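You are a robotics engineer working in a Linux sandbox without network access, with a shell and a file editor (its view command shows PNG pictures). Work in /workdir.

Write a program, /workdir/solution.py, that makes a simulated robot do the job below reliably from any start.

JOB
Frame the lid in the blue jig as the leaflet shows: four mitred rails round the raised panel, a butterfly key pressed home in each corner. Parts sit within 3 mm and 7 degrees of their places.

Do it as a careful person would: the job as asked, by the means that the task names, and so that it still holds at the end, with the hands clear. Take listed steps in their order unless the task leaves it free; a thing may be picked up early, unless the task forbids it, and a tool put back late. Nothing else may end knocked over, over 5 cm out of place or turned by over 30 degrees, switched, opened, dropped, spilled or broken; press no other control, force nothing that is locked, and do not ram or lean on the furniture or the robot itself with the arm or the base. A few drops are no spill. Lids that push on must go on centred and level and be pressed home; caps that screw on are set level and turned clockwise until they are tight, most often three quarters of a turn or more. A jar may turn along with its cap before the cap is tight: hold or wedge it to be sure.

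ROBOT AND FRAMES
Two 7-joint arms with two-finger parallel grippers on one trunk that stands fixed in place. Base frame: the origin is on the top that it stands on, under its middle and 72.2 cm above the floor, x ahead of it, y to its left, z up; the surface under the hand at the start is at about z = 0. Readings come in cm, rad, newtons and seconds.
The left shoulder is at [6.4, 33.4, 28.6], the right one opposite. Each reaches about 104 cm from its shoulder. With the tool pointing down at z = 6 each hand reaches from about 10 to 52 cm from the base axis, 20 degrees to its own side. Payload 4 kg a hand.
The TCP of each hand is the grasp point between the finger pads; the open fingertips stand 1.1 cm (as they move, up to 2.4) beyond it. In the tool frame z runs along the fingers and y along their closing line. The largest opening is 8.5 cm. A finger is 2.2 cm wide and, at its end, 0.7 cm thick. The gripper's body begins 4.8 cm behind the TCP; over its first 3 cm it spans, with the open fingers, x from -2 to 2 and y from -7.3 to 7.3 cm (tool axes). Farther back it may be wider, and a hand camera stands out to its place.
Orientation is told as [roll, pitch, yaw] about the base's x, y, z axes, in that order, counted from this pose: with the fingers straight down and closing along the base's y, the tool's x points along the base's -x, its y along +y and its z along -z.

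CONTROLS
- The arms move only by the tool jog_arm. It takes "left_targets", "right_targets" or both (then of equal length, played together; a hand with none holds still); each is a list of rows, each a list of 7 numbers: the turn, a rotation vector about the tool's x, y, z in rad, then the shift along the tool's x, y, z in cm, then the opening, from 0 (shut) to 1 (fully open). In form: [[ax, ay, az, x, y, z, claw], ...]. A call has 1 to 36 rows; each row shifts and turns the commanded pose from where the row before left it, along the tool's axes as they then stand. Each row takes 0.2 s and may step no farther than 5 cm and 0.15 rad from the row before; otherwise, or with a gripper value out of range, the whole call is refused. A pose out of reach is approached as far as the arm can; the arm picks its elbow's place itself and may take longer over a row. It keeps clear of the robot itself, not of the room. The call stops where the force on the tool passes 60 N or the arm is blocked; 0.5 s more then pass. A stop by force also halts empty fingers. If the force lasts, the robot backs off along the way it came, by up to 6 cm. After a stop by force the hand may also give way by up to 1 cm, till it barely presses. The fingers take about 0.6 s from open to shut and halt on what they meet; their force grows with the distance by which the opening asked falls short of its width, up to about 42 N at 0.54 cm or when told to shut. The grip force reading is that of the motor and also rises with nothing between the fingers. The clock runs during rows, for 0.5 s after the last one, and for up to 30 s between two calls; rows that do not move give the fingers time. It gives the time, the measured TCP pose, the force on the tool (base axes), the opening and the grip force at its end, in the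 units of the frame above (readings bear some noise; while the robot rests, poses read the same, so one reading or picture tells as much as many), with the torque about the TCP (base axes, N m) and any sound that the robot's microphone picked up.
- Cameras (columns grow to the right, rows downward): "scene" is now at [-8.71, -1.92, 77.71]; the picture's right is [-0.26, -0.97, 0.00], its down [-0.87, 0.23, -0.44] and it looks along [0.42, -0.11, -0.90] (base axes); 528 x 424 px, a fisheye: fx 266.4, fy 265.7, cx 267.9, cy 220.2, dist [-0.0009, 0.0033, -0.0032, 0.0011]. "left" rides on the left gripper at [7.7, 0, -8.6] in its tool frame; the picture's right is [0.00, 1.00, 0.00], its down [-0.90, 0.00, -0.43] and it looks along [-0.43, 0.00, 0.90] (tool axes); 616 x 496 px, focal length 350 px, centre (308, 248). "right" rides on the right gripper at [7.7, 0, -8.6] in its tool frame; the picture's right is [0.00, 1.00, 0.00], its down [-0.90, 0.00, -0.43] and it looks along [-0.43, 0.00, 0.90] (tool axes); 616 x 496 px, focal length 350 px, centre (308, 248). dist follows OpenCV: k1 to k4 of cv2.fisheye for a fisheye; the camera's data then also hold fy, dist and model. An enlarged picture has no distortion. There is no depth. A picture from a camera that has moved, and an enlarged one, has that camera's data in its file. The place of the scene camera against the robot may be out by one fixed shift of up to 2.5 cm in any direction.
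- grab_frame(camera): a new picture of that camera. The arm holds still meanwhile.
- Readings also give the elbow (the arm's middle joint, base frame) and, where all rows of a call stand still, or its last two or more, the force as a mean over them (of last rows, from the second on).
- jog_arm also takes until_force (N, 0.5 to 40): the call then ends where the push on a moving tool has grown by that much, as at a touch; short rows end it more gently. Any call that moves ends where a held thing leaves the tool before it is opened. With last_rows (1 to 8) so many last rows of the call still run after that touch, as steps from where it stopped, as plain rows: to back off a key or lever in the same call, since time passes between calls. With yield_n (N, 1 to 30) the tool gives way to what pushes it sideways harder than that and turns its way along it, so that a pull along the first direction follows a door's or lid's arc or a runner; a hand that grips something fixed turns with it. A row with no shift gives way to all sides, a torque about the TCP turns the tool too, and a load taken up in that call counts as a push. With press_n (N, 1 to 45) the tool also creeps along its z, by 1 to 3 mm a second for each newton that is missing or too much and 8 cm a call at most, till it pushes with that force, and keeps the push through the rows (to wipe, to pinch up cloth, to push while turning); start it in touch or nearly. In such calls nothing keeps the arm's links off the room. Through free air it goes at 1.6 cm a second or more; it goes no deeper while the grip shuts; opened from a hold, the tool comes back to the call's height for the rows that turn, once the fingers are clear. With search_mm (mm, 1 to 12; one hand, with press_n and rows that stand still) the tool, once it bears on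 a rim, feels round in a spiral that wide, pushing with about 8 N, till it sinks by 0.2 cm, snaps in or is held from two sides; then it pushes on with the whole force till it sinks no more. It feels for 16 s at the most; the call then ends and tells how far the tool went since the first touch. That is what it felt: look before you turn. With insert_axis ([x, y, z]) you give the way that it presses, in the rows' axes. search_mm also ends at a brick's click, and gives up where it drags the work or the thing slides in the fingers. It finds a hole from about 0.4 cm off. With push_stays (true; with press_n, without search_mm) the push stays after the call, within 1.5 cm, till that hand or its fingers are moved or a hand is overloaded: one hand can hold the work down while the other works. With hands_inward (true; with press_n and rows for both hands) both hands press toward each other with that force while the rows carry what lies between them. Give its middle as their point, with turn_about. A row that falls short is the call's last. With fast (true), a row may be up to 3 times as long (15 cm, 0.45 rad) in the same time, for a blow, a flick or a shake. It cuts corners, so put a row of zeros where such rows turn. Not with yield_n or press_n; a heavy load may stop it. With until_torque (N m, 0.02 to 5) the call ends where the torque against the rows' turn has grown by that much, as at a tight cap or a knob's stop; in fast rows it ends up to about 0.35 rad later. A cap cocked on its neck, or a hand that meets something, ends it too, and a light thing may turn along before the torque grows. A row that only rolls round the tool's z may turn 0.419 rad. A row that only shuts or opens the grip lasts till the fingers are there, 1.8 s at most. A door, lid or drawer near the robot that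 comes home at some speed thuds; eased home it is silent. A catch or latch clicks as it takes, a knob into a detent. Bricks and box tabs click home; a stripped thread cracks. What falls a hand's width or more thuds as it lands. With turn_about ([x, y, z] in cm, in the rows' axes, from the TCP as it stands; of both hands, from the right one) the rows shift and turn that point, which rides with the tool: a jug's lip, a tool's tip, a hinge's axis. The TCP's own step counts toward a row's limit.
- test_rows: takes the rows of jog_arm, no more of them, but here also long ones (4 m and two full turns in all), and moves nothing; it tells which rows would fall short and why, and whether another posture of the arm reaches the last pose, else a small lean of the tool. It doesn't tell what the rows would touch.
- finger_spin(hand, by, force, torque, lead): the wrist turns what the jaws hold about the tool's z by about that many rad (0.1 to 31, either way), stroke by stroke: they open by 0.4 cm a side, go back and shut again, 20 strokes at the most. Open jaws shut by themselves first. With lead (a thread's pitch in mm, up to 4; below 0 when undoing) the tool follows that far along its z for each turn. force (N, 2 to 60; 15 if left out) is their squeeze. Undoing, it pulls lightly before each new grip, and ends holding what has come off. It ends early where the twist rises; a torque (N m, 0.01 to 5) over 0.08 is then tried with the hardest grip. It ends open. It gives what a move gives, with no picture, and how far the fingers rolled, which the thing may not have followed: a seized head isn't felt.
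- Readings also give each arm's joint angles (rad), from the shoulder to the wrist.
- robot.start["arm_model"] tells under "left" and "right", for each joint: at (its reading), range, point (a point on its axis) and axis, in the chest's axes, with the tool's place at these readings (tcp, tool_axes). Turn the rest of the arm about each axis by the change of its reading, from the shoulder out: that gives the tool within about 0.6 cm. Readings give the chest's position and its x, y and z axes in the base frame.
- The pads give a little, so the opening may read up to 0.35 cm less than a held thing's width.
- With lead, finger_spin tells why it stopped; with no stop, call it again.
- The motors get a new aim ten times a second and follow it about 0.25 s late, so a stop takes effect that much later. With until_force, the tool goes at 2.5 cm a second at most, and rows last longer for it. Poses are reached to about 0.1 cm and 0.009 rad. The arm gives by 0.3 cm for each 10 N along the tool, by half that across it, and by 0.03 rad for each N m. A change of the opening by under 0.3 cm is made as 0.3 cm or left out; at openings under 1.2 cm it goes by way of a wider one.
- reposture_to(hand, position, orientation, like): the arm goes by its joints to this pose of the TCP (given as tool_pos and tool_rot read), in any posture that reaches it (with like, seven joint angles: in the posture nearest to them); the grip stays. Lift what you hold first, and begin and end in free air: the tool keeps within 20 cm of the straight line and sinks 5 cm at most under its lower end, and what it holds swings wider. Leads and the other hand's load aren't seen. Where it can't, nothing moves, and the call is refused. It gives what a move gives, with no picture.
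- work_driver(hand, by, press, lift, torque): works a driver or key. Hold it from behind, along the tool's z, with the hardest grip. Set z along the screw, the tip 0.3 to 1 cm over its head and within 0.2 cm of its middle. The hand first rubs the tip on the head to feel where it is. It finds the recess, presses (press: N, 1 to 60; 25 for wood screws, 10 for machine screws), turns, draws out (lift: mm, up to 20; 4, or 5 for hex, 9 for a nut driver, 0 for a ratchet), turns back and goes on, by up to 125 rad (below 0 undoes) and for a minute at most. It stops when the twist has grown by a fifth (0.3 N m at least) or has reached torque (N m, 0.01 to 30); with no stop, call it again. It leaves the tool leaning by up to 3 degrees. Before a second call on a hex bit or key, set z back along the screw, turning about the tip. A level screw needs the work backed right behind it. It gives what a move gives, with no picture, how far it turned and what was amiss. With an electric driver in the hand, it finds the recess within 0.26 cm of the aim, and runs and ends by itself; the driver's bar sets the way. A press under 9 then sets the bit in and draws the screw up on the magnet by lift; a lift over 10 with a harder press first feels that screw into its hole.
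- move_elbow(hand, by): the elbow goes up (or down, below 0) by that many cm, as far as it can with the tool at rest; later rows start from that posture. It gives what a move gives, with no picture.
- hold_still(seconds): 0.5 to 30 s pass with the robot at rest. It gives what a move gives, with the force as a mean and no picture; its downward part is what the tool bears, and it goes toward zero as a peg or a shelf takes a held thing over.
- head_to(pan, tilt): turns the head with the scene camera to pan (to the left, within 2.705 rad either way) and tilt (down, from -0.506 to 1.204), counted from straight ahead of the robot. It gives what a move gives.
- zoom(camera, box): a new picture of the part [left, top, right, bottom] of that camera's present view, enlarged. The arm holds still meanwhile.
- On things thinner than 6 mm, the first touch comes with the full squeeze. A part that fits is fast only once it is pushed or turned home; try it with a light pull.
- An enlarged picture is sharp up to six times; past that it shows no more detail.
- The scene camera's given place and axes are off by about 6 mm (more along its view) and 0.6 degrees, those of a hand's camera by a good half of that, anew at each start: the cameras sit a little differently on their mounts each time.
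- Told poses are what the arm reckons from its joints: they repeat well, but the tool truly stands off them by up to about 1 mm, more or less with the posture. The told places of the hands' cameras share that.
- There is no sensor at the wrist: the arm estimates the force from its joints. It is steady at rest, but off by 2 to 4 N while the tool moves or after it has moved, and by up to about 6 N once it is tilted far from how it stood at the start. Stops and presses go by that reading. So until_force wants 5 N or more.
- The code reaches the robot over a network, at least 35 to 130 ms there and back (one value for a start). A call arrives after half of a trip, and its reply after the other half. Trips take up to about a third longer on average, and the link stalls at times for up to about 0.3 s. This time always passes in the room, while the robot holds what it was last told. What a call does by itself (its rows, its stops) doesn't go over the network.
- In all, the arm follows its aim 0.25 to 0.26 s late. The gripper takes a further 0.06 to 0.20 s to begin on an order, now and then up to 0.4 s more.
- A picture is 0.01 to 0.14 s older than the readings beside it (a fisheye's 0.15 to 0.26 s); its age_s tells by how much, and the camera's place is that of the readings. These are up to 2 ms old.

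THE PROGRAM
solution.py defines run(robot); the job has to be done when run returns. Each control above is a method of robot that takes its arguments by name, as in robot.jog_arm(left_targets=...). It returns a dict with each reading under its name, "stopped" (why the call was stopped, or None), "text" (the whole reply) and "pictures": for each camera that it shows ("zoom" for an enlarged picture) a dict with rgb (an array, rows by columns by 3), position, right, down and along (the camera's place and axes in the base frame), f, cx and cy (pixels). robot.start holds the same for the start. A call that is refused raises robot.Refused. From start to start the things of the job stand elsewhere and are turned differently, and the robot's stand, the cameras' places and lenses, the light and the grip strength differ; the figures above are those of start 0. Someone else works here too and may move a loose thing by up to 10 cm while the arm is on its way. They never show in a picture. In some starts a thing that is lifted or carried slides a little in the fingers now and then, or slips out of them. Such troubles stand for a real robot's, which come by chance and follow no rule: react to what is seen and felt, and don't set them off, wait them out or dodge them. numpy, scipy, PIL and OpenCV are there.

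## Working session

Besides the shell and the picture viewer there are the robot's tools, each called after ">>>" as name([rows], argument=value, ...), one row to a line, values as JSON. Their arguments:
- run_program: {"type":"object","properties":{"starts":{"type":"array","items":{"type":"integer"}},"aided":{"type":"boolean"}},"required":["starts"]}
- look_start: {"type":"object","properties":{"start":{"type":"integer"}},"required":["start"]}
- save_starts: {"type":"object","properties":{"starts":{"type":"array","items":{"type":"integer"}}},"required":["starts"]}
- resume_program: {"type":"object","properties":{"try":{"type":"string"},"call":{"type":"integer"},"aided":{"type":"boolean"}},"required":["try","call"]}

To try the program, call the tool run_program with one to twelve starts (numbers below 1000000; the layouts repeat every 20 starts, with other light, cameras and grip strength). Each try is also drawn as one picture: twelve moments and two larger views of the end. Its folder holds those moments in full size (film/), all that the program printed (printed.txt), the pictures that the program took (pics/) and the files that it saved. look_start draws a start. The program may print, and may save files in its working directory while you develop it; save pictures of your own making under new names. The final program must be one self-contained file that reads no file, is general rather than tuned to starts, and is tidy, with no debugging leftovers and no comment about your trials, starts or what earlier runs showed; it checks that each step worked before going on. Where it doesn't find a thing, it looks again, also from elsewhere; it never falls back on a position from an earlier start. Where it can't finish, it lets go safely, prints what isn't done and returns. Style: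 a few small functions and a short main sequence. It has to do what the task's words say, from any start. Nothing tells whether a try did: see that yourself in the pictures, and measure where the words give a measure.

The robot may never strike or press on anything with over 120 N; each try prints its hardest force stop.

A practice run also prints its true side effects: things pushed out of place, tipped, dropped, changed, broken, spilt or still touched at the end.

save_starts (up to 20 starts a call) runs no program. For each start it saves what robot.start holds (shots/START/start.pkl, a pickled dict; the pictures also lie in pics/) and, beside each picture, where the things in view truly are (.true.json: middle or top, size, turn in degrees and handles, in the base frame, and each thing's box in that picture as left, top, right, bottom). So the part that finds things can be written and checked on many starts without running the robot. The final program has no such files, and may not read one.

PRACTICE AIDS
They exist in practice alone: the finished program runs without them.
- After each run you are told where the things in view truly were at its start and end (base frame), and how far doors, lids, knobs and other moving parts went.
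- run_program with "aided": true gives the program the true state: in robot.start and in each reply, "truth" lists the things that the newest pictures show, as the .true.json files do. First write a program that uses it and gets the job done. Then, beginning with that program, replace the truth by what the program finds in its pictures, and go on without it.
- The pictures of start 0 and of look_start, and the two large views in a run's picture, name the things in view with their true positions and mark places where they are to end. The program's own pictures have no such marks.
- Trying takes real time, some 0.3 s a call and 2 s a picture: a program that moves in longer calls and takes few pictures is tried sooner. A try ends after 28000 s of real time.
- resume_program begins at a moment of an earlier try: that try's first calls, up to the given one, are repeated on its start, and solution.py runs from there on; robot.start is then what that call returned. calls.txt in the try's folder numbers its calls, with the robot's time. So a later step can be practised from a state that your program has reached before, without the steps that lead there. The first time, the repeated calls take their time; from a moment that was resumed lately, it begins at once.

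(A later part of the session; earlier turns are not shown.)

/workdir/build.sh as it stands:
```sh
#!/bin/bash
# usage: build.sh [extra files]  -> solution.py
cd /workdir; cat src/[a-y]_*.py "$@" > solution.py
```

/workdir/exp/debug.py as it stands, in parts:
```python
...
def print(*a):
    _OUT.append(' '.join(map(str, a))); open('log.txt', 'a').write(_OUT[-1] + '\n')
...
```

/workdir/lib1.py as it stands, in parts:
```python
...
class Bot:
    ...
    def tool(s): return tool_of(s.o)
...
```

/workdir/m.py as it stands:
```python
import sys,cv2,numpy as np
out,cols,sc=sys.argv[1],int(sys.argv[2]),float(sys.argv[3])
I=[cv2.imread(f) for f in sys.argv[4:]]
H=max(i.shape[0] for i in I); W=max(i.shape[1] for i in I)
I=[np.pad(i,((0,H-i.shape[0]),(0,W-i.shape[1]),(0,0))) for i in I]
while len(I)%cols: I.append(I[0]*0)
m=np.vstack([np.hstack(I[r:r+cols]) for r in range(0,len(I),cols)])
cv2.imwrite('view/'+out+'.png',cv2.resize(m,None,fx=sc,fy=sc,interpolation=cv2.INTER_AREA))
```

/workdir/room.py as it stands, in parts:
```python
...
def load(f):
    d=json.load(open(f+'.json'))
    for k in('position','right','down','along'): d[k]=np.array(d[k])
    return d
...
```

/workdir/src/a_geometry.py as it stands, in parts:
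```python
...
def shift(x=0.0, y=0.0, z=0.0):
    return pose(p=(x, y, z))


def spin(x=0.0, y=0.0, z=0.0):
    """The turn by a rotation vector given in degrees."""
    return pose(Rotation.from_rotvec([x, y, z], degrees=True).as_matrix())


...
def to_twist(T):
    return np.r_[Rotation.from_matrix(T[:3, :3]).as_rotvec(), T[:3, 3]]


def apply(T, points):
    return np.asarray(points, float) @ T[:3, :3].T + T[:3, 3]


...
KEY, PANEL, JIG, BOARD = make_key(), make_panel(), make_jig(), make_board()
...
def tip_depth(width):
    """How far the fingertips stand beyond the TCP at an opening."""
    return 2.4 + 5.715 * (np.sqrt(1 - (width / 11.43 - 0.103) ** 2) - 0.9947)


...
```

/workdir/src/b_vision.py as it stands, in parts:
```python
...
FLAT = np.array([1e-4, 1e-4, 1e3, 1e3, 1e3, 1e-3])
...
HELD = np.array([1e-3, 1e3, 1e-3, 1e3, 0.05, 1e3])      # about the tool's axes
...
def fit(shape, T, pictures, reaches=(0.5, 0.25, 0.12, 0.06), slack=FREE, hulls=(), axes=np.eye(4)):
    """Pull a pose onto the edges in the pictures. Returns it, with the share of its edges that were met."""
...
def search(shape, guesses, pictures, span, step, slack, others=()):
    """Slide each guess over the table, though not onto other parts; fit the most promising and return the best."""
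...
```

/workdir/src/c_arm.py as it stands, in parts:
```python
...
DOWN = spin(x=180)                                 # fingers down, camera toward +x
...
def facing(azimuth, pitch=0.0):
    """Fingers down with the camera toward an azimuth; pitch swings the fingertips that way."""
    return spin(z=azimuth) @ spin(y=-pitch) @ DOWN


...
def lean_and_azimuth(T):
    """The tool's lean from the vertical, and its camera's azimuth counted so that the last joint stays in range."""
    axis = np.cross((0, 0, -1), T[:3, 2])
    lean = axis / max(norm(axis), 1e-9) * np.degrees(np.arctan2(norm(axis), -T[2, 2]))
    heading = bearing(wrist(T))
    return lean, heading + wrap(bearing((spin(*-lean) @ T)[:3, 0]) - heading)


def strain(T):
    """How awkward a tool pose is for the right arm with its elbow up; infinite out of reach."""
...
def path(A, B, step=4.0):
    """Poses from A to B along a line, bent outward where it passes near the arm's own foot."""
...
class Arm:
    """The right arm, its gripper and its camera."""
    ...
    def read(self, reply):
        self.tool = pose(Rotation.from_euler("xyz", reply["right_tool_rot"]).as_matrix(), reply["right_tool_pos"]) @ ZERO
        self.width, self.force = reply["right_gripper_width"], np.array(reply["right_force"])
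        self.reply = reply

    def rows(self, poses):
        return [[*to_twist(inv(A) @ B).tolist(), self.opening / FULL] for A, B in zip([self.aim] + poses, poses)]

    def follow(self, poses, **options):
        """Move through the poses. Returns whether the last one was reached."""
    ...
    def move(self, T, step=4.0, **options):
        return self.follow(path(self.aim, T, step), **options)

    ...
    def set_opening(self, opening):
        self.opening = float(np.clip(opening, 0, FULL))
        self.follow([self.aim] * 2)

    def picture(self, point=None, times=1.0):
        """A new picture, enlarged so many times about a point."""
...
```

View /workdir/view/a.png

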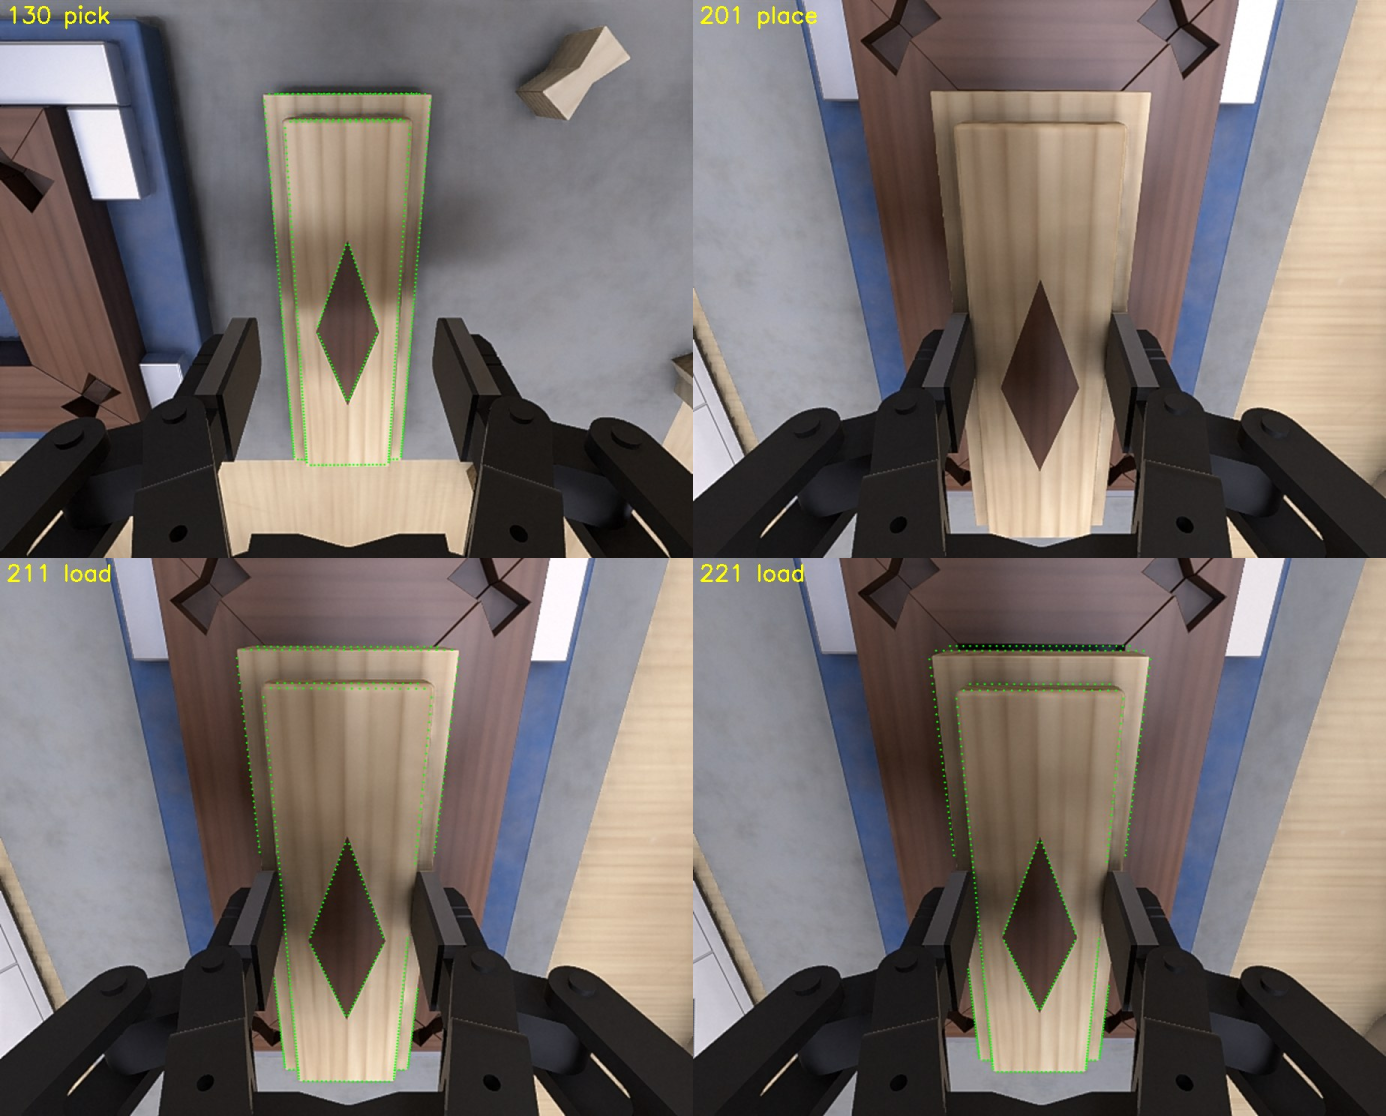

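```bash
cd /workdir && cat > exp/pgrip.py <<'EOF'

def run(robot):
    import builtins
    arm = Arm(robot); arm.opening = 5.7
    def say(tag): builtins.print(tag, arm.tool[:3,3].round(2), 'w', arm.width, 'gf', arm.reply['right_grasp_force'], arm.force.round(1), arm.reply['stopped'])
    say('start')
    T0 = arm.aim
    arm.set_opening(4.6); say('4.6')
    arm.move(shift(z=-1.0) @ T0, 0.1, until_force=6); say('touch')
    builtins.print('tip z', arm.tool[2,3] - tip_depth(arm.width))
    arm.move(T0, 0.3); say('back')
    arm.set_opening(0); say('shut')
    arm.picture(apply(arm.tool, (0,0,2)), 2.5)
    for dz in (0.5, 1, 2, 3):
        arm.move(shift(z=dz) @ T0, 0.25); say('up %s' % dz)
    arm.picture(apply(arm.tool, (0,0,2)), 2.5)
    for k in range(3):
        arm.read(robot.hold_still(seconds=3)); say('hold')
    arm.picture(apply(arm.tool, (0,0,2)), 2.5)
    arm.move(shift(z=8) @ T0, 2); say('fast')
    arm.picture(apply(arm.tool, (0,0,2)), 2.5)
EOF
./build.sh exp/pgrip.py
```

```text
(no output)
```

>>> resume_program(try="011_start2", call=132, aided=true)

```text
start 2: the program crashed; ended at 214 s after 4 calls; force stops 0; side effects: kl panel is still touched; picture: runs/012_start2/film.png
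truly, at the start (base frame, cm): blue framing jig middle [40.7, -24.4, 2.7], turned -45.0 degrees; long mitred rail middle [26.3, -9.8, 2.1], turned 45.0 degrees; short mitred rail middle [11.9, -3.8, 2.1], turned 45.0 degrees; long mitred rail middle [21.2, -4.7, 2.1], turned 45.0 degrees; short mitred rail middle [29.6, 13.4, 2.1], turned -38.0 degrees; raised pine panel middle [54.4, -41.0, 2.6], turned 45.0 degrees; maple butterfly key middle [63.9, -56.7, 2.4], turned -111.0 degrees; maple butterfly key middle [51.4, -56.9, 1.2], turned -75.0 degrees; maple butterfly key middle [70.8, -45.3, 2.4], turned 54.0 degrees; maple butterfly key middle [66.5, -39.8, 2.4], turned -175.0 degrees; framed lid leaflet middle [62.7, -3.4, 13.3], turned -45.0 degrees; lid parts board middle [42.8, -22.3, 0.6], turned -45.0 degrees
truly, at the end (base frame, cm): blue framing jig middle [40.7, -24.4, 2.7], turned -45.0 degrees; long mitred rail middle [44.0, -21.1, 4.1], turned 135.0 degrees; short mitred rail middle [48.3, -32.0, 4.1], turned 45.0 degrees; long mitred rail middle [37.3, -27.8, 4.1], turned -45.0 degrees; short mitred rail middle [33.2, -16.8, 4.1], turned -135.0 degrees; raised pine panel middle [54.4, -41.0, 2.6], turned 45.0 degrees; maple butterfly key middle [51.4, -56.9, 1.2], turned -75.0 degrees; maple butterfly key middle [66.5, -39.8, 2.4], turned -175.0 degrees; lid parts board middle [42.8, -22.3, 0.6], turned -45.0 degrees; framed lid leaflet middle [62.7, -3.4, 13.3], turned -45.0 degrees
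start [ 55.5  -39.89   5.38] w 5.72 gf 0.1 [0.8 1.4 1.4] None
4.6 [ 55.5  -39.9    5.39] w 4.6 gf 0.0 [0.9 1.3 1.1] None
touch [ 55.5  -39.91   5.16] w 4.6 gf 0.5 [0.9 1.5 2. ] stopped in row 7 (right hand): the force on the tool changed by as much as was asked; the commanded pose now lies on the row's line, as far along as the tool got
tip z 2.991959903835254
back [ 55.51 -39.91   5.36] w 4.6 gf 0.1 [1.4 1.3 0.3] None
shut [ 55.5  -39.91   5.36] w 4.32 gf 31.4 [1.4 1.3 0.5] None
Traceback (most recent call last):
  File "solution.py", line 1027, in run
    arm.picture(apply(arm.tool, (0,0,2)), 2.5)
    ~~~~~~~~~~~^^^^^^^^^^^^^^^^^^^^^^^^^^^^^^^
  File "solution.py", line 553, in picture
    lens = self.robot.start["pictures"]["right"]
           ~~~~~~~~~~~~~~~~~~~~~~~~~~~~^^^^^^^^^
KeyError: 'right'
```

```bash
cd /workdir && sed -i 's/    arm = Arm(robot); arm.opening = 5.7/    arm = Arm(robot); arm.opening = 5.7; robot.start["pictures"] = robot.grab_frame(camera="right")["pictures"]/' exp/pgrip.py && ./build.sh exp/pgrip.py
```

```text
(no output)
```

>>> resume_program(try="011_start2", call=132, aided=true)

```text
start 2: the program ran to its end; ended at 231 s after 17 calls; force stops 0; side effects: none; picture: runs/013_start2/film.png
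truly, at the start (base frame, cm): blue framing jig middle [40.7, -24.4, 2.7], turned -45.0 degrees; long mitred rail middle [26.3, -9.8, 2.1], turned 45.0 degrees; short mitred rail middle [11.9, -3.8, 2.1], turned 45.0 degrees; long mitred rail middle [21.2, -4.7, 2.1], turned 45.0 degrees; short mitred rail middle [29.6, 13.4, 2.1], turned -38.0 degrees; raised pine panel middle [54.4, -41.0, 2.6], turned 45.0 degrees; maple butterfly key middle [63.9, -56.7, 2.4], turned -111.0 degrees; maple butterfly key middle [51.4, -56.9, 1.2], turned -75.0 degrees; maple butterfly key middle [70.8, -45.3, 2.4], turned 54.0 degrees; maple butterfly key middle [66.5, -39.8, 2.4], turned -175.0 degrees; framed lid leaflet middle [62.7, -3.4, 13.3], turned -45.0 degrees; lid parts board middle [42.8, -22.3, 0.6], turned -45.0 degrees
truly, at the end (base frame, cm): blue framing jig middle [40.7, -24.4, 2.7], turned -45.0 degrees; long mitred rail middle [44.0, -21.1, 4.1], turned 135.0 degrees; short mitred rail middle [48.3, -32.0, 4.1], turned 45.0 degrees; long mitred rail middle [37.3, -27.8, 4.1], turned -45.0 degrees; short mitred rail middle [33.2, -16.8, 4.1], turned -135.0 degrees; raised pine panel middle [54.4, -41.1, 2.6], turned 45.0 degrees; maple butterfly key middle [63.9, -56.7, 2.4], turned -111.0 degrees; maple butterfly key middle [51.4, -56.9, 1.2], turned -75.0 degrees; maple butterfly key middle [70.8, -45.3, 2.4], turned 54.0 degrees; maple butterfly key middle [66.5, -39.8, 2.4], turned -175.0 degrees; lid parts board middle [42.8, -22.3, 0.6], turned -45.0 degrees; framed lid leaflet middle [62.7, -3.4, 13.3], turned -45.0 degrees
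start [ 55.5  -39.89   5.38] w 5.72 gf 0.1 [0.8 1.4 1.4] None
4.6 [ 55.5  -39.9    5.39] w 4.6 gf 0.1 [0.7 1.8 1. ] None
touch [ 55.52 -39.9    5.17] w 4.6 gf 0.8 [0.3 1.8 2.2] stopped in row 7 (right hand): the force on the tool changed by as much as was asked; the commanded pose now lies on the row's line, as far along as the tool got
tip z 3.0019599038352536
back [ 55.43 -39.87   5.36] w 4.6 gf 0.0 [1.  1.4 0.7] None
shut [ 55.43 -39.88   5.36] w 4.32 gf 31.6 [0.2 0.9 0.2] None
up 0.5 [ 55.5  -39.9    5.81] w 4.32 gf 31.9 [ 0.7  1.3 -1.2] None
up 1 [ 55.46 -39.9    6.32] w 4.32 gf 31.3 [ 0.5  1.4 -1.6] None
up 2 [ 55.48 -39.92   7.37] w 4.32 gf 32.1 [ 0.1  0.6 -3. ] None
up 3 [ 55.5  -39.88   8.33] w 4.32 gf 31.9 [-0.4  0.6 -2.1] None
hold [ 55.5  -39.88   8.37] w 4.32 gf 31.5 [-0.2  0.6 -2.1] None
hold [ 55.5  -39.87   8.37] w 4.32 gf 31.2 [-0.3  0.6 -2.2] None
hold [ 55.5  -39.87   8.37] w 4.32 gf 31.3 [-0.2  0.7 -2.3] None
fast [ 55.45 -39.89  13.36] w 0.52 gf 2.7 [ 0.8 -0.8 -0.3] stopped in row 3 (right hand): the held thing left the tool; the commanded pose is now the measured one
```

```bash
cd /workdir && ls runs/013_start2/pics | tail; python m.py a 2 1.0 $(ls runs/013_start2/pics/*zoom*.png | tail -4)
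```

```text
161_right.json
161_right.png
166_zoom.json
166_zoom.png
172_zoom.json
172_zoom.png
177_zoom.json
177_zoom.png
179_zoom.json
179_zoom.png
```

View /workdir/view/a.png

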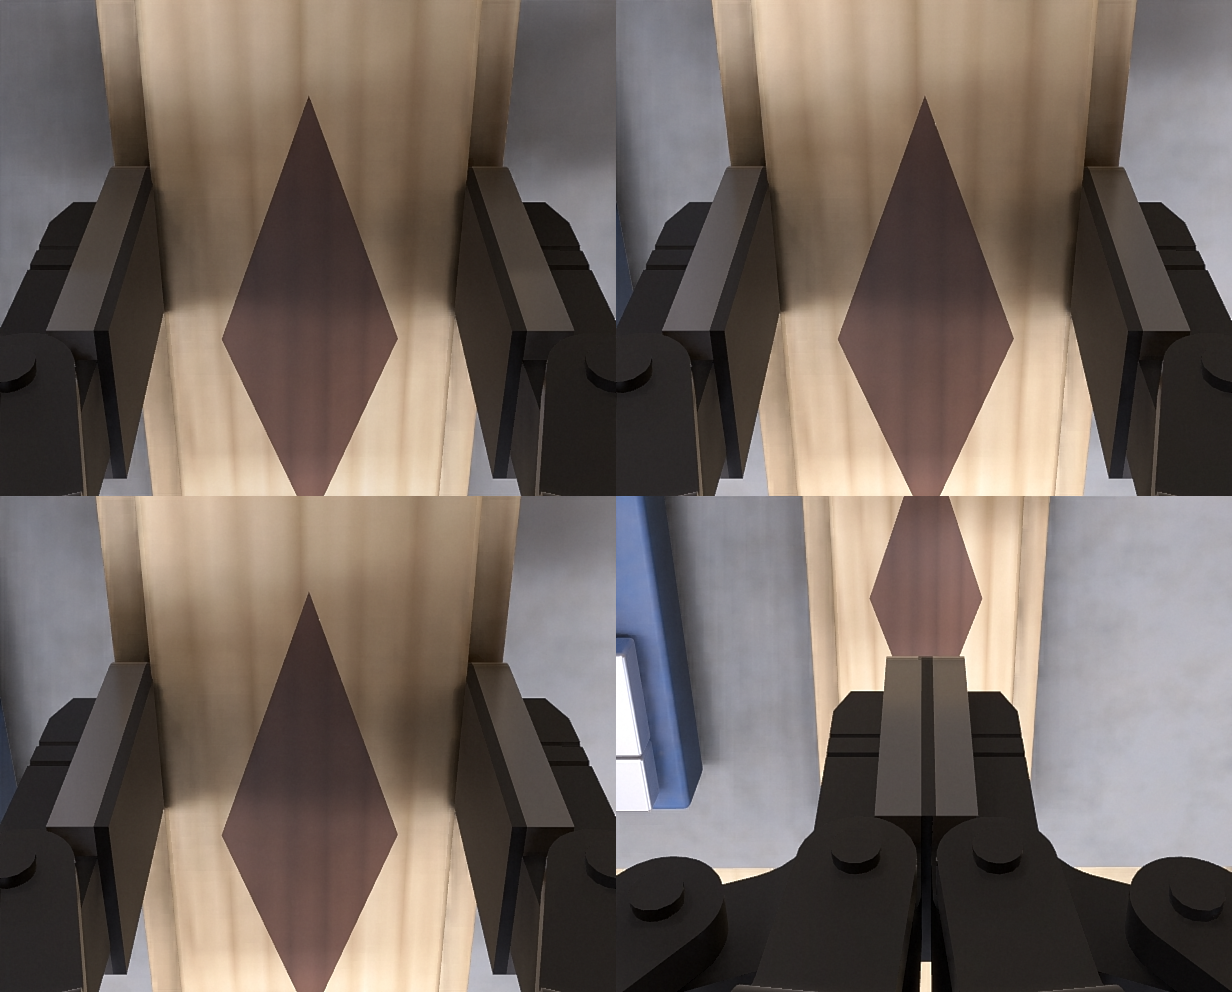

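```bash
cd /workdir && cat > exp/pgrip.py <<'EOF'

def run(robot):
    import builtins
    arm = Arm(robot); arm.opening = 5.7; robot.start["pictures"] = robot.grab_frame(camera="right")["pictures"]
    def say(tag): builtins.print(tag, arm.tool[:3,3].round(2), 'w', arm.width, 'gf', arm.reply['right_grasp_force'], arm.force.round(1), (arm.reply['stopped'] or '')[:70])
    P = shift(54.4, -41.0, 2.6) @ spin(z=45)
    arm.move(shift(z=4) @ arm.aim)
    for name, width, level, off in [('field deep centre', 4.3, 0.42, 0), ('body', 5.7, -0.45, 1.5), ('field deep', 4.3, 0.42, 1.5), ('body', 5.7, -0.45, 0), ('field', 4.3, 0.55, 0), ('body deep', 5.7, -1.0, 1.5)]:
        arm.set_opening(width + 1.6)
        T = P @ shift(off, 0, level) @ facing(0) @ shift(z=-tip_depth(width))
        arm.move(shift(z=4) @ T)
        P, q = fit(PANEL, P, [arm.picture()], (0.8, 0.4, 0.2, 0.1), FLAT)
        T = P @ shift(off, 0, level) @ facing(0) @ shift(z=-tip_depth(width))
        arm.move(T, 1)
        arm.set_opening(0); say(f'{name} {off} q{q:.2f}: shut')
        ok = arm.move(shift(z=10) @ T, 2); say('   up')
        if ok:
            ok = arm.move(shift(-10, 0, 10) @ T) and arm.move(shift(0, 0, 10) @ T); say('   across')
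        if ok:
            F, q = fit(PANEL, arm.tool @ inv(T) @ P, [arm.picture()], (0.6, 0.3, 0.15, 0.08), HELD, axes=arm.tool)
            builtins.print('   slid', q, to_twist(inv(arm.tool @ inv(T) @ P) @ F).round(3))
            arm.move(shift(z=1.5) @ T, 2); arm.move(T, 0.3, until_force=6)
        arm.set_opening(width + 1.6)
        arm.move(shift(z=4) @ T)
EOF
./build.sh exp/pgrip.py
```

```text
(no output)
```

>>> resume_program(try="011_start2", call=132, aided=true)

```text
start 2: the program ran to its end; ended at 286 s after 67 calls; force stops 0; side effects: none; picture: runs/014_start2/film.png
truly, at the start (base frame, cm): blue framing jig middle [40.7, -24.4, 2.7], turned -45.0 degrees; long mitred rail middle [26.3, -9.8, 2.1], turned 45.0 degrees; short mitred rail middle [11.9, -3.8, 2.1], turned 45.0 degrees; long mitred rail middle [21.2, -4.7, 2.1], turned 45.0 degrees; short mitred rail middle [29.6, 13.4, 2.1], turned -38.0 degrees; raised pine panel middle [54.4, -41.0, 2.6], turned 45.0 degrees; maple butterfly key middle [63.9, -56.7, 2.4], turned -111.0 degrees; maple butterfly key middle [51.4, -56.9, 1.2], turned -75.0 degrees; maple butterfly key middle [70.8, -45.3, 2.4], turned 54.0 degrees; maple butterfly key middle [66.5, -39.8, 2.4], turned -175.0 degrees; framed lid leaflet middle [62.7, -3.4, 13.3], turned -45.0 degrees; lid parts board middle [42.8, -22.3, 0.6], turned -45.0 degrees
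truly, at the end (base frame, cm): blue framing jig middle [40.7, -24.4, 2.7], turned -45.0 degrees; long mitred rail middle [44.0, -21.1, 4.1], turned 135.0 degrees; short mitred rail middle [48.3, -32.0, 4.1], turned 45.0 degrees; long mitred rail middle [37.3, -27.8, 4.1], turned -45.0 degrees; short mitred rail middle [33.2, -16.8, 4.1], turned -135.0 degrees; raised pine panel middle [55.4, -40.0, 2.6], turned 42.0 degrees; maple butterfly key middle [51.4, -56.9, 1.2], turned -75.0 degrees; maple butterfly key middle [66.5, -39.8, 2.4], turned -175.0 degrees; lid parts board middle [42.8, -22.3, 0.6], turned -45.0 degrees; framed lid leaflet middle [62.7, -3.4, 13.3], turned -45.0 degrees
field deep centre 0 q0.84: shut [ 54.57 -40.74   5.27] w 4.32 gf 32.4 [ 0.7  0.8 -0.5] 
   up [ 54.6  -40.79  14.3 ] w 0.0 gf 23.3 [0.3 0.2 0.4] stopped in row 5 (right hand): the held thing left the tool; the comma
body 1.5 q0.84: shut [ 56.19 -39.81   4.14] w 5.72 gf 32.0 [ 0.1 -0.1 -0.3] 
   up [ 56.18 -39.81  14.21] w 5.72 gf 31.4 [ 1.1  0.5 -2.2] 
   across [ 56.21 -39.82  14.1 ] w 5.72 gf 31.2 [-0.3  1.3 -0.8] 
   slid 0.7450434103244281 [-0.     0.009 -0.001 -0.014  0.098 -0.085]
field deep 1.5 q0.84: shut [ 56.2  -39.83   5.23] w 4.32 gf 31.4 [-1.6  1.9 -0.7] 
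   up [ 56.11 -39.86  14.52] w 1.12 gf 3.1 [ 0.3  1.2 -1. ] stopped in row 6 (right hand): the held thing left the tool; the comma
body 0 q0.65: shut [ 55.53 -40.19   4.12] w 5.72 gf 32.1 [-1.  -0.4 -0.2] 
   up [ 55.54 -40.2   14.11] w 5.72 gf 32.2 [ 0.7  0.4 -0.3] 
   across [ 55.56 -40.15  14.1 ] w 1.92 gf 3.2 [-0.2  1.3 -0.4] stopped in row 3 (right hand): the held thing left the tool; the comma
field 0 q0.86: shut [ 55.62 -39.82   5.33] w 4.32 gf 31.5 [-0.3  0.1  2. ] 
   up [ 55.57 -39.8   15.31] w 4.32 gf 31.5 [ 0.5  0.1 -2.1] 
   across [ 55.63 -39.78  15.34] w 4.32 gf 32.1 [-0.9  0.7 -1.4] 
   slid 0.743812254493493 [-0.    -0.005 -0.    -0.027  0.058  0.028]
body deep 1.5 q0.83: shut [ 56.67 -38.86   3.57] w 5.72 gf 32.0 [0.8 1.3 0.8] 
   up [ 56.68 -38.89  13.51] w 5.72 gf 32.2 [ 0.4  0.6 -1.7] 
   across [ 56.7  -38.82  13.51] w 5.72 gf 31.5 [-0.3  0.  -1.3] 
   slid 0.7301814971082685 [ 0.     0.009  0.    -0.042  0.048 -0.027]
```

```bash
cd /workdir && cat > exp/pgrip.py <<'EOF'

def run(robot):
    import builtins
    arm = Arm(robot); arm.opening = 5.7; robot.start["pictures"] = robot.grab_frame(camera="right")["pictures"]
    P = shift(54.4, -41.0, 2.6) @ spin(z=45)
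    arm.move(shift(z=4) @ arm.aim)
    for name, width, level, off, step in [('field slow', 4.3, 0.45, 0, 0.6), ('field fast', 4.3, 0.45, 0, 2), ('body deep fast', 5.7, -1.1, 0, 2)] * 6:
        arm.set_opening(width + 1.6)
        T = P @ shift(off, 0, level) @ facing(0) @ shift(z=-tip_depth(width))
        arm.move(shift(z=4) @ T)
        P, q = search(PANEL, [P @ spin(z=a) for a in range(-12, 13, 3)], [arm.picture()], 2.4, 0.25, FLAT)
        if q < 0.5: builtins.print('lost', q); break
        T = P @ shift(off, 0, level) @ facing(0) @ shift(z=-tip_depth(width))
        arm.follow(path(arm.aim, shift(z=3) @ T) + path(shift(z=3) @ T, T, 1))
        arm.set_opening(0); t0 = arm.reply['clock']
        ok = arm.move(shift(z=9) @ T, step); where = 'up'
        if ok:
            ok = arm.follow(path(arm.aim, shift(-5, 0, 9) @ T, 2 * step) + path(shift(-5, 0, 9) @ T, shift(0, 0, 9) @ T, 2 * step)); where = 'across'
        if ok:
            F, q = fit(PANEL, arm.tool @ inv(T) @ P, [arm.picture()], (0.6, 0.3, 0.15, 0.08), HELD, axes=arm.tool)
            where = 'held ' + str(to_twist(inv(arm.tool @ inv(T) @ P) @ F).round(3)[[1, 3, 5]])
            if not arm.move(shift(z=0.1) @ T, step): where += ' LOST DOWN'
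        builtins.print(name, where, round(arm.tool[2, 3] - T[2, 3], 1), round(arm.reply['clock'] - t0, 1), (arm.reply['stopped'] or '')[:18])
        arm.set_opening(width + 1.6)
EOF
./build.sh exp/pgrip.py
```

```text
(no output)
```

>>> resume_program(try="011_start2", call=132, aided=true)

```text
start 2: the program ran to its end; ended at 449 s after 177 calls; force stops 0; side effects: kl jig is still touched; picture: runs/015_start2/film.png
truly, at the start (base frame, cm): blue framing jig middle [40.7, -24.4, 2.7], turned -45.0 degrees; long mitred rail middle [26.3, -9.8, 2.1], turned 45.0 degrees; short mitred rail middle [11.9, -3.8, 2.1], turned 45.0 degrees; long mitred rail middle [21.2, -4.7, 2.1], turned 45.0 degrees; short mitred rail middle [29.6, 13.4, 2.1], turned -38.0 degrees; raised pine panel middle [54.4, -41.0, 2.6], turned 45.0 degrees; maple butterfly key middle [63.9, -56.7, 2.4], turned -111.0 degrees; maple butterfly key middle [51.4, -56.9, 1.2], turned -75.0 degrees; maple butterfly key middle [70.8, -45.3, 2.4], turned 54.0 degrees; maple butterfly key middle [66.5, -39.8, 2.4], turned -175.0 degrees; framed lid leaflet middle [62.7, -3.4, 13.3], turned -45.0 degrees; lid parts board middle [42.8, -22.3, 0.6], turned -45.0 degrees
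truly, at the end (base frame, cm): blue framing jig middle [40.7, -24.4, 2.7], turned -45.0 degrees; long mitred rail middle [44.0, -21.1, 4.1], turned 135.0 degrees; short mitred rail middle [48.3, -32.0, 4.1], turned 45.0 degrees; long mitred rail middle [37.3, -27.8, 4.1], turned -45.0 degrees; short mitred rail middle [33.2, -16.8, 4.1], turned -135.0 degrees; raised pine panel middle [53.6, -39.7, 2.6], turned 45.0 degrees; maple butterfly key middle [51.4, -56.9, 1.2], turned -75.0 degrees; maple butterfly key middle [66.5, -39.8, 2.4], turned -175.0 degrees; lid parts board middle [42.8, -22.3, 0.6], turned -45.0 degrees; framed lid leaflet middle [62.7, -3.4, 13.3], turned -45.0 degrees
field slow held [-0.011 -0.007 -0.107] 0.2 10.1 
field fast held [-0.007 -0.036 -0.058] 0.2 4.8 
body deep fast held [ 0.     0.038 -0.09 ] 0.2 4.8 
field slow held [-0.007 -0.04  -0.123] 0.2 10.2 
field fast across 9.1 3.4 stopped in row 4 (
body deep fast held [0.003 0.087 0.102] 0.0 4.9 
field slow held [ 0.017 -0.068  0.057] 0.1 10.0 
field fast held [ 0.01 -0.06 -0.12] 0.1 4.9 
body deep fast held [-0.013 -0.035 -0.596] LOST DOWN 0.5 4.9 
field slow held [ 0.008  0.003 -0.014] 0.1 10.2 
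field fast held [-0.005 -0.032  0.005] 0.1 5.0 
body deep fast held [ 0.003 -0.036  0.015] 0.1 4.9 
field slow held [-0.002 -0.021 -0.007] 0.1 10.1 
field fast held [-0.006 -0.086 -0.07 ] 0.1 5.0 
body deep fast held [ 0.002 -0.067 -0.036] 0.2 5.6 
field slow held [ 0.014  0.04  -0.023] LOST DOWN 1.1 10.6 
field fast up 9.0 1.5 stopped in row 5 (
body deep fast held [ 0.    -0.053  0.046] 0.0 4.8
```

```bash
cd /workdir && cat dev.py; ls runs/011_start0/film; python - <<'EOF'
import pickle,cv2,numpy as np
d=pickle.load(open('runs/011_start0/data.pkl','rb'))
print([(i,p['tag']) for i,p in enumerate(d['pics'])][-22:])
P=d['pics']
for i in (-15,-14,-13,-12):
    cv2.imwrite(f'view/t{i}.png',cv2.imdecode(P[i]['jpg'],1)[...,::-1])
print([t for t in P[-14]['truth'] if 'panel' in t['name']])
EOF
python m.py a 2 0.9 view/t-15.png view/t-14.png view/t-13.png view/t-12.png
```

```text
import glob,pickle,sys,time
for f in sorted(glob.glob('/workdir/src/[a-y]_*.py')): exec(compile(open(f).read(),f,'exec'))
np.set_printoptions(precision=3,suppress=True,linewidth=200)
def loadpics(f):
    D=pickle.load(open(f,'rb')); P=[]
    for d in D['pics']:
        if "jpg" in d: d["rgb"]=cv2.imdecode(d["jpg"],1)
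        p=Picture(d,d['tool'],d['width'],d.get('mount',np.eye(4))); p.tag=d['tag']; P.append(p)
    return D,P
def draw(p,items,k=1,crop=None,hulls=()):
    im=np.clip(p.rgb[...,::-1]*min(2,130/p.rgb.mean()),0,255).astype(np.uint8)
    x0=y0=0
    if crop is not None:
        c=p.project(np.array([crop[0]]))[0][0]; r=crop[1]; x0,y0=int(c[0]-r),int(c[1]-r)
        im=cv2.warpAffine(im,np.array([[1,0,-x0],[0,1,-y0]],float),(2*r,2*r))
    im=cv2.resize(im,None,fx=k,fy=k,interpolation=cv2.INTER_CUBIC)
    for i,(s,T) in enumerate(items):
        for u,v in (outline_in(p,s,T,hulls)[1]-[x0,y0]+.5)*k-.5:
            if 0<=u<im.shape[1]-1 and 0<=v<im.shape[0]-1: im[int(round(v)),int(round(u))]=[(0,255,0),(255,0,255),(0,255,255),(255,255,0),(0,0,255)][i%5]
    return im
def sheet(ims,cols,name='a'):
    H=max(i.shape[0] for i in ims); W=max(i.shape[1] for i in ims)
    ims=[np.pad(i,((0,H-i.shape[0]),(0,W-i.shape[1]),(0,0))) for i in ims]
    while len(ims)%cols: ims.append(ims[0]*0)
    cv2.imwrite(f'/workdir/view/{name}.png',np.vstack([np.hstack(ims[r:r+cols]) for r in range(0,len(ims),cols)]))
def show(T): return f'{T[:3,3]} yaw {bearing(T[:3,0]):.2f} up {T[:3,2]}'
def note(*a): pass
00_0s.png
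01_18s.png
02_43s.png
03_70s.png
04_88s.png
05_105s.png
06_127s.png
07_155s.png
08_185s.png
09_238s.png
10_282s.png
11_318s.png
[(32, '127'), (33, '130'), (34, '135'), (35, '137'), (36, '139'), (37, '141'), (38, '143'), (39, '145'), (40, '148'), (41, '157'), (42, '159'), (43, '161'), (44, '163'), (45, '168'), (46, '170'), (47, '172'), (48, '174'), (49, '179'), (50, '181'), (51, '183'), (52, '185'), (53, '190')]
[{'name': 'raised pine panel', 'centre': [52.9, -39.5, 2.6], 'size': [17.7, 5.7, 2.8], 'yaw': 45.0, 'tilt': 0, 'foot_top_z': [1.2, 4.0]}]
```

View /workdir/view/a.png

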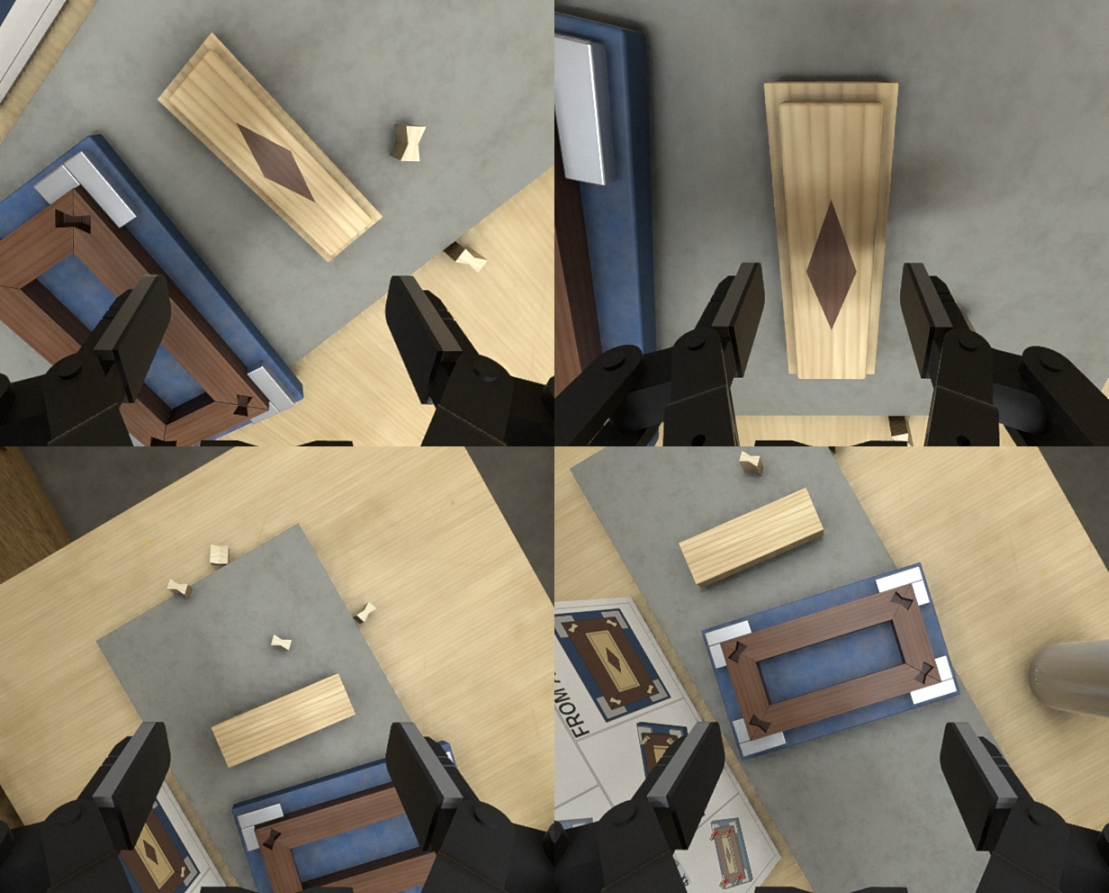

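```bash
cd /workdir && sed -n 240,284p runs/011_start2/calls.txt | awk '{printf "%s:%s:%s ", $1,$2,$4}'; cat > exp/e1.py <<'EOF'

def run(robot):
    import builtins
    arm = Arm(robot)
    builtins.print(arm.tool.round(2), lean_and_azimuth(arm.tool), robot.start['right_joint angles'], robot.start['right_elbow'])
    builtins.print(robot.start['text'][:900])
    for az in (0, 180):
        T = shift(18.07, 0.37, 9) @ facing(az)
        builtins.print(az, strain(T), lean_and_azimuth(T))
        poses = path(arm.aim, T)
        builtins.print(robot.test_rows(right_targets=arm.rows(poses))['text'][:700])
EOF
./build.sh exp/e1.py
```

```text
240:437.7:grab_frame 241:440.3:jog_arm 242:440.4:grab_frame 243:449.3:jog_arm 244:450.3:jog_arm 245:451.3:jog_arm 246:452.4:jog_arm 247:453.4:jog_arm 248:454.4:jog_arm 249:455.5:jog_arm 250:456.5:jog_arm 251:457.6:jog_arm 252:458.6:jog_arm 253:459.6:jog_arm 254:460.6:jog_arm 255:462.3:jog_arm 256:463.3:jog_arm 257:464.3:jog_arm 258:465.3:jog_arm 259:466.4:jog_arm 260:467.4:jog_arm 261:469.4:jog_arm 262:469.5:grab_frame 263:470.6:jog_arm 264:471.6:jog_arm 265:472.7:jog_arm 266:473.9:jog_arm 267:474.9:jog_arm 268:475.9:jog_arm 269:477.0:jog_arm 270:478.2:jog_arm 271:479.4:jog_arm 272:480.5:jog_arm 273:481.9:jog_arm 274:483.0:jog_arm 275:485.3:jog_arm 276:487.9:jog_arm 277:488.1:grab_frame 278:490.6:jog_arm 279:492.0:jog_arm 280:493.3:jog_arm 281:494.7:jog_arm 282:495.9:jog_arm 283:498.8:jog_arm 284:498.9:grab_frame 
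```

>>> resume_program(try="011_start2", call=245)

```text
start 2: the program ran to its end; ended at 451 s after 2 calls; force stops 0; side effects: none; picture: runs/016_start2/film.png
truly, at the start (base frame, cm): blue framing jig middle [40.7, -24.4, 2.7], turned -45.0 degrees; long mitred rail middle [26.3, -9.8, 2.1], turned 45.0 degrees; short mitred rail middle [11.9, -3.8, 2.1], turned 45.0 degrees; long mitred rail middle [21.2, -4.7, 2.1], turned 45.0 degrees; short mitred rail middle [29.6, 13.4, 2.1], turned -38.0 degrees; raised pine panel middle [54.4, -41.0, 2.6], turned 45.0 degrees; maple butterfly key middle [63.9, -56.7, 2.4], turned -111.0 degrees; maple butterfly key middle [51.4, -56.9, 1.2], turned -75.0 degrees; maple butterfly key middle [70.8, -45.3, 2.4], turned 54.0 degrees; maple butterfly key middle [66.5, -39.8, 2.4], turned -175.0 degrees; framed lid leaflet middle [62.7, -3.4, 13.3], turned -45.0 degrees; lid parts board middle [42.8, -22.3, 0.6], turned -45.0 degrees
truly, at the end (base frame, cm): blue framing jig middle [40.7, -24.4, 2.7], turned -45.0 degrees; long mitred rail middle [44.0, -21.1, 4.1], turned 135.0 degrees; long mitred rail middle [37.4, -27.7, 4.1], turned -45.0 degrees; short mitred rail middle [33.1, -16.8, 4.1], turned -135.0 degrees; raised pine panel middle [40.7, -24.3, 4.6], turned -45.0 degrees; maple butterfly key middle [51.4, -56.9, 1.2], turned -75.0 degrees; lid parts board middle [42.8, -22.3, 0.6], turned -45.0 degrees; framed lid leaflet middle [62.7, -3.4, 13.3], turned -45.0 degrees
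[[ 8.200e-01 -5.500e-01  1.800e-01  2.679e+01]
 [-5.300e-01 -8.400e-01 -1.400e-01 -2.453e+01]
 [ 2.300e-01  2.000e-02 -9.700e-01  1.092e+01]
 [ 0.000e+00  0.000e+00  0.000e+00  1.000e+00]] (array([ -8.05199898, -10.41552996,  -0.        ]), np.float64(-33.04693226426996)) [-0.314, 0.7, -1.499, 2.531, 1.14, 1.065, -2.621] [31.01, -42.31, 61.21]
clock: 451.1
left_tool_pos: [-20.83, 23.67, 17.11]
left_tool_rot: [0.0, 0.01, -2.557]
left_force: [3.2, -1.4, -0.2]
left_ft_torque: [0.37, 0.23, -0.24]
left_gripper_width: 8.52
left_grasp_force: 0.1
left_joint angles: [2.707, 0.155, -0.105, 2.196, 0.019, 0.801, 2.876]
left_elbow: [0.41, 29.79, 70.19]
right_tool_pos: [26.79, -24.53, 10.92]
right_tool_rot: [0.019, 0.229, 2.567]
right_force: [0.0, -0.4, -0.2]
right_ft_torque: [0.09, 0.0, -0.02]
right_gripper_width: 8.52
right_grasp_force: 0.1
right_joint angles: [-0.314, 0.7, -1.499, 2.531, 1.14, 1.065, -2.621]
right_elbow: [31.01, -42.31, 61.21]
right hand out of reach, approached as far as the arm can: row 2 (row 2: joint 4 at its end (1 is at the shoulder); short by 1.7 cm and 0.087 rad)
right joints allow a turn about the tool's z of: [0.873, -5.934]
chest position: [-0.02, -0.01, 28.57]
chest axes: [[1.0, 0.0, 0.0], [0.0, 1.0, 0.0], [0
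0 0.0 (array([-8.59299058e-22,  0.00000000e+00, -0.00000000e+00]), np.float64(0.0))
every row is in reach
180 0.06107280583011569 (array([ 8.59299058e-22, -1.05233784e-37,  0.00000000e+00]), np.float64(180.00000000000003))
every row is in reach
```

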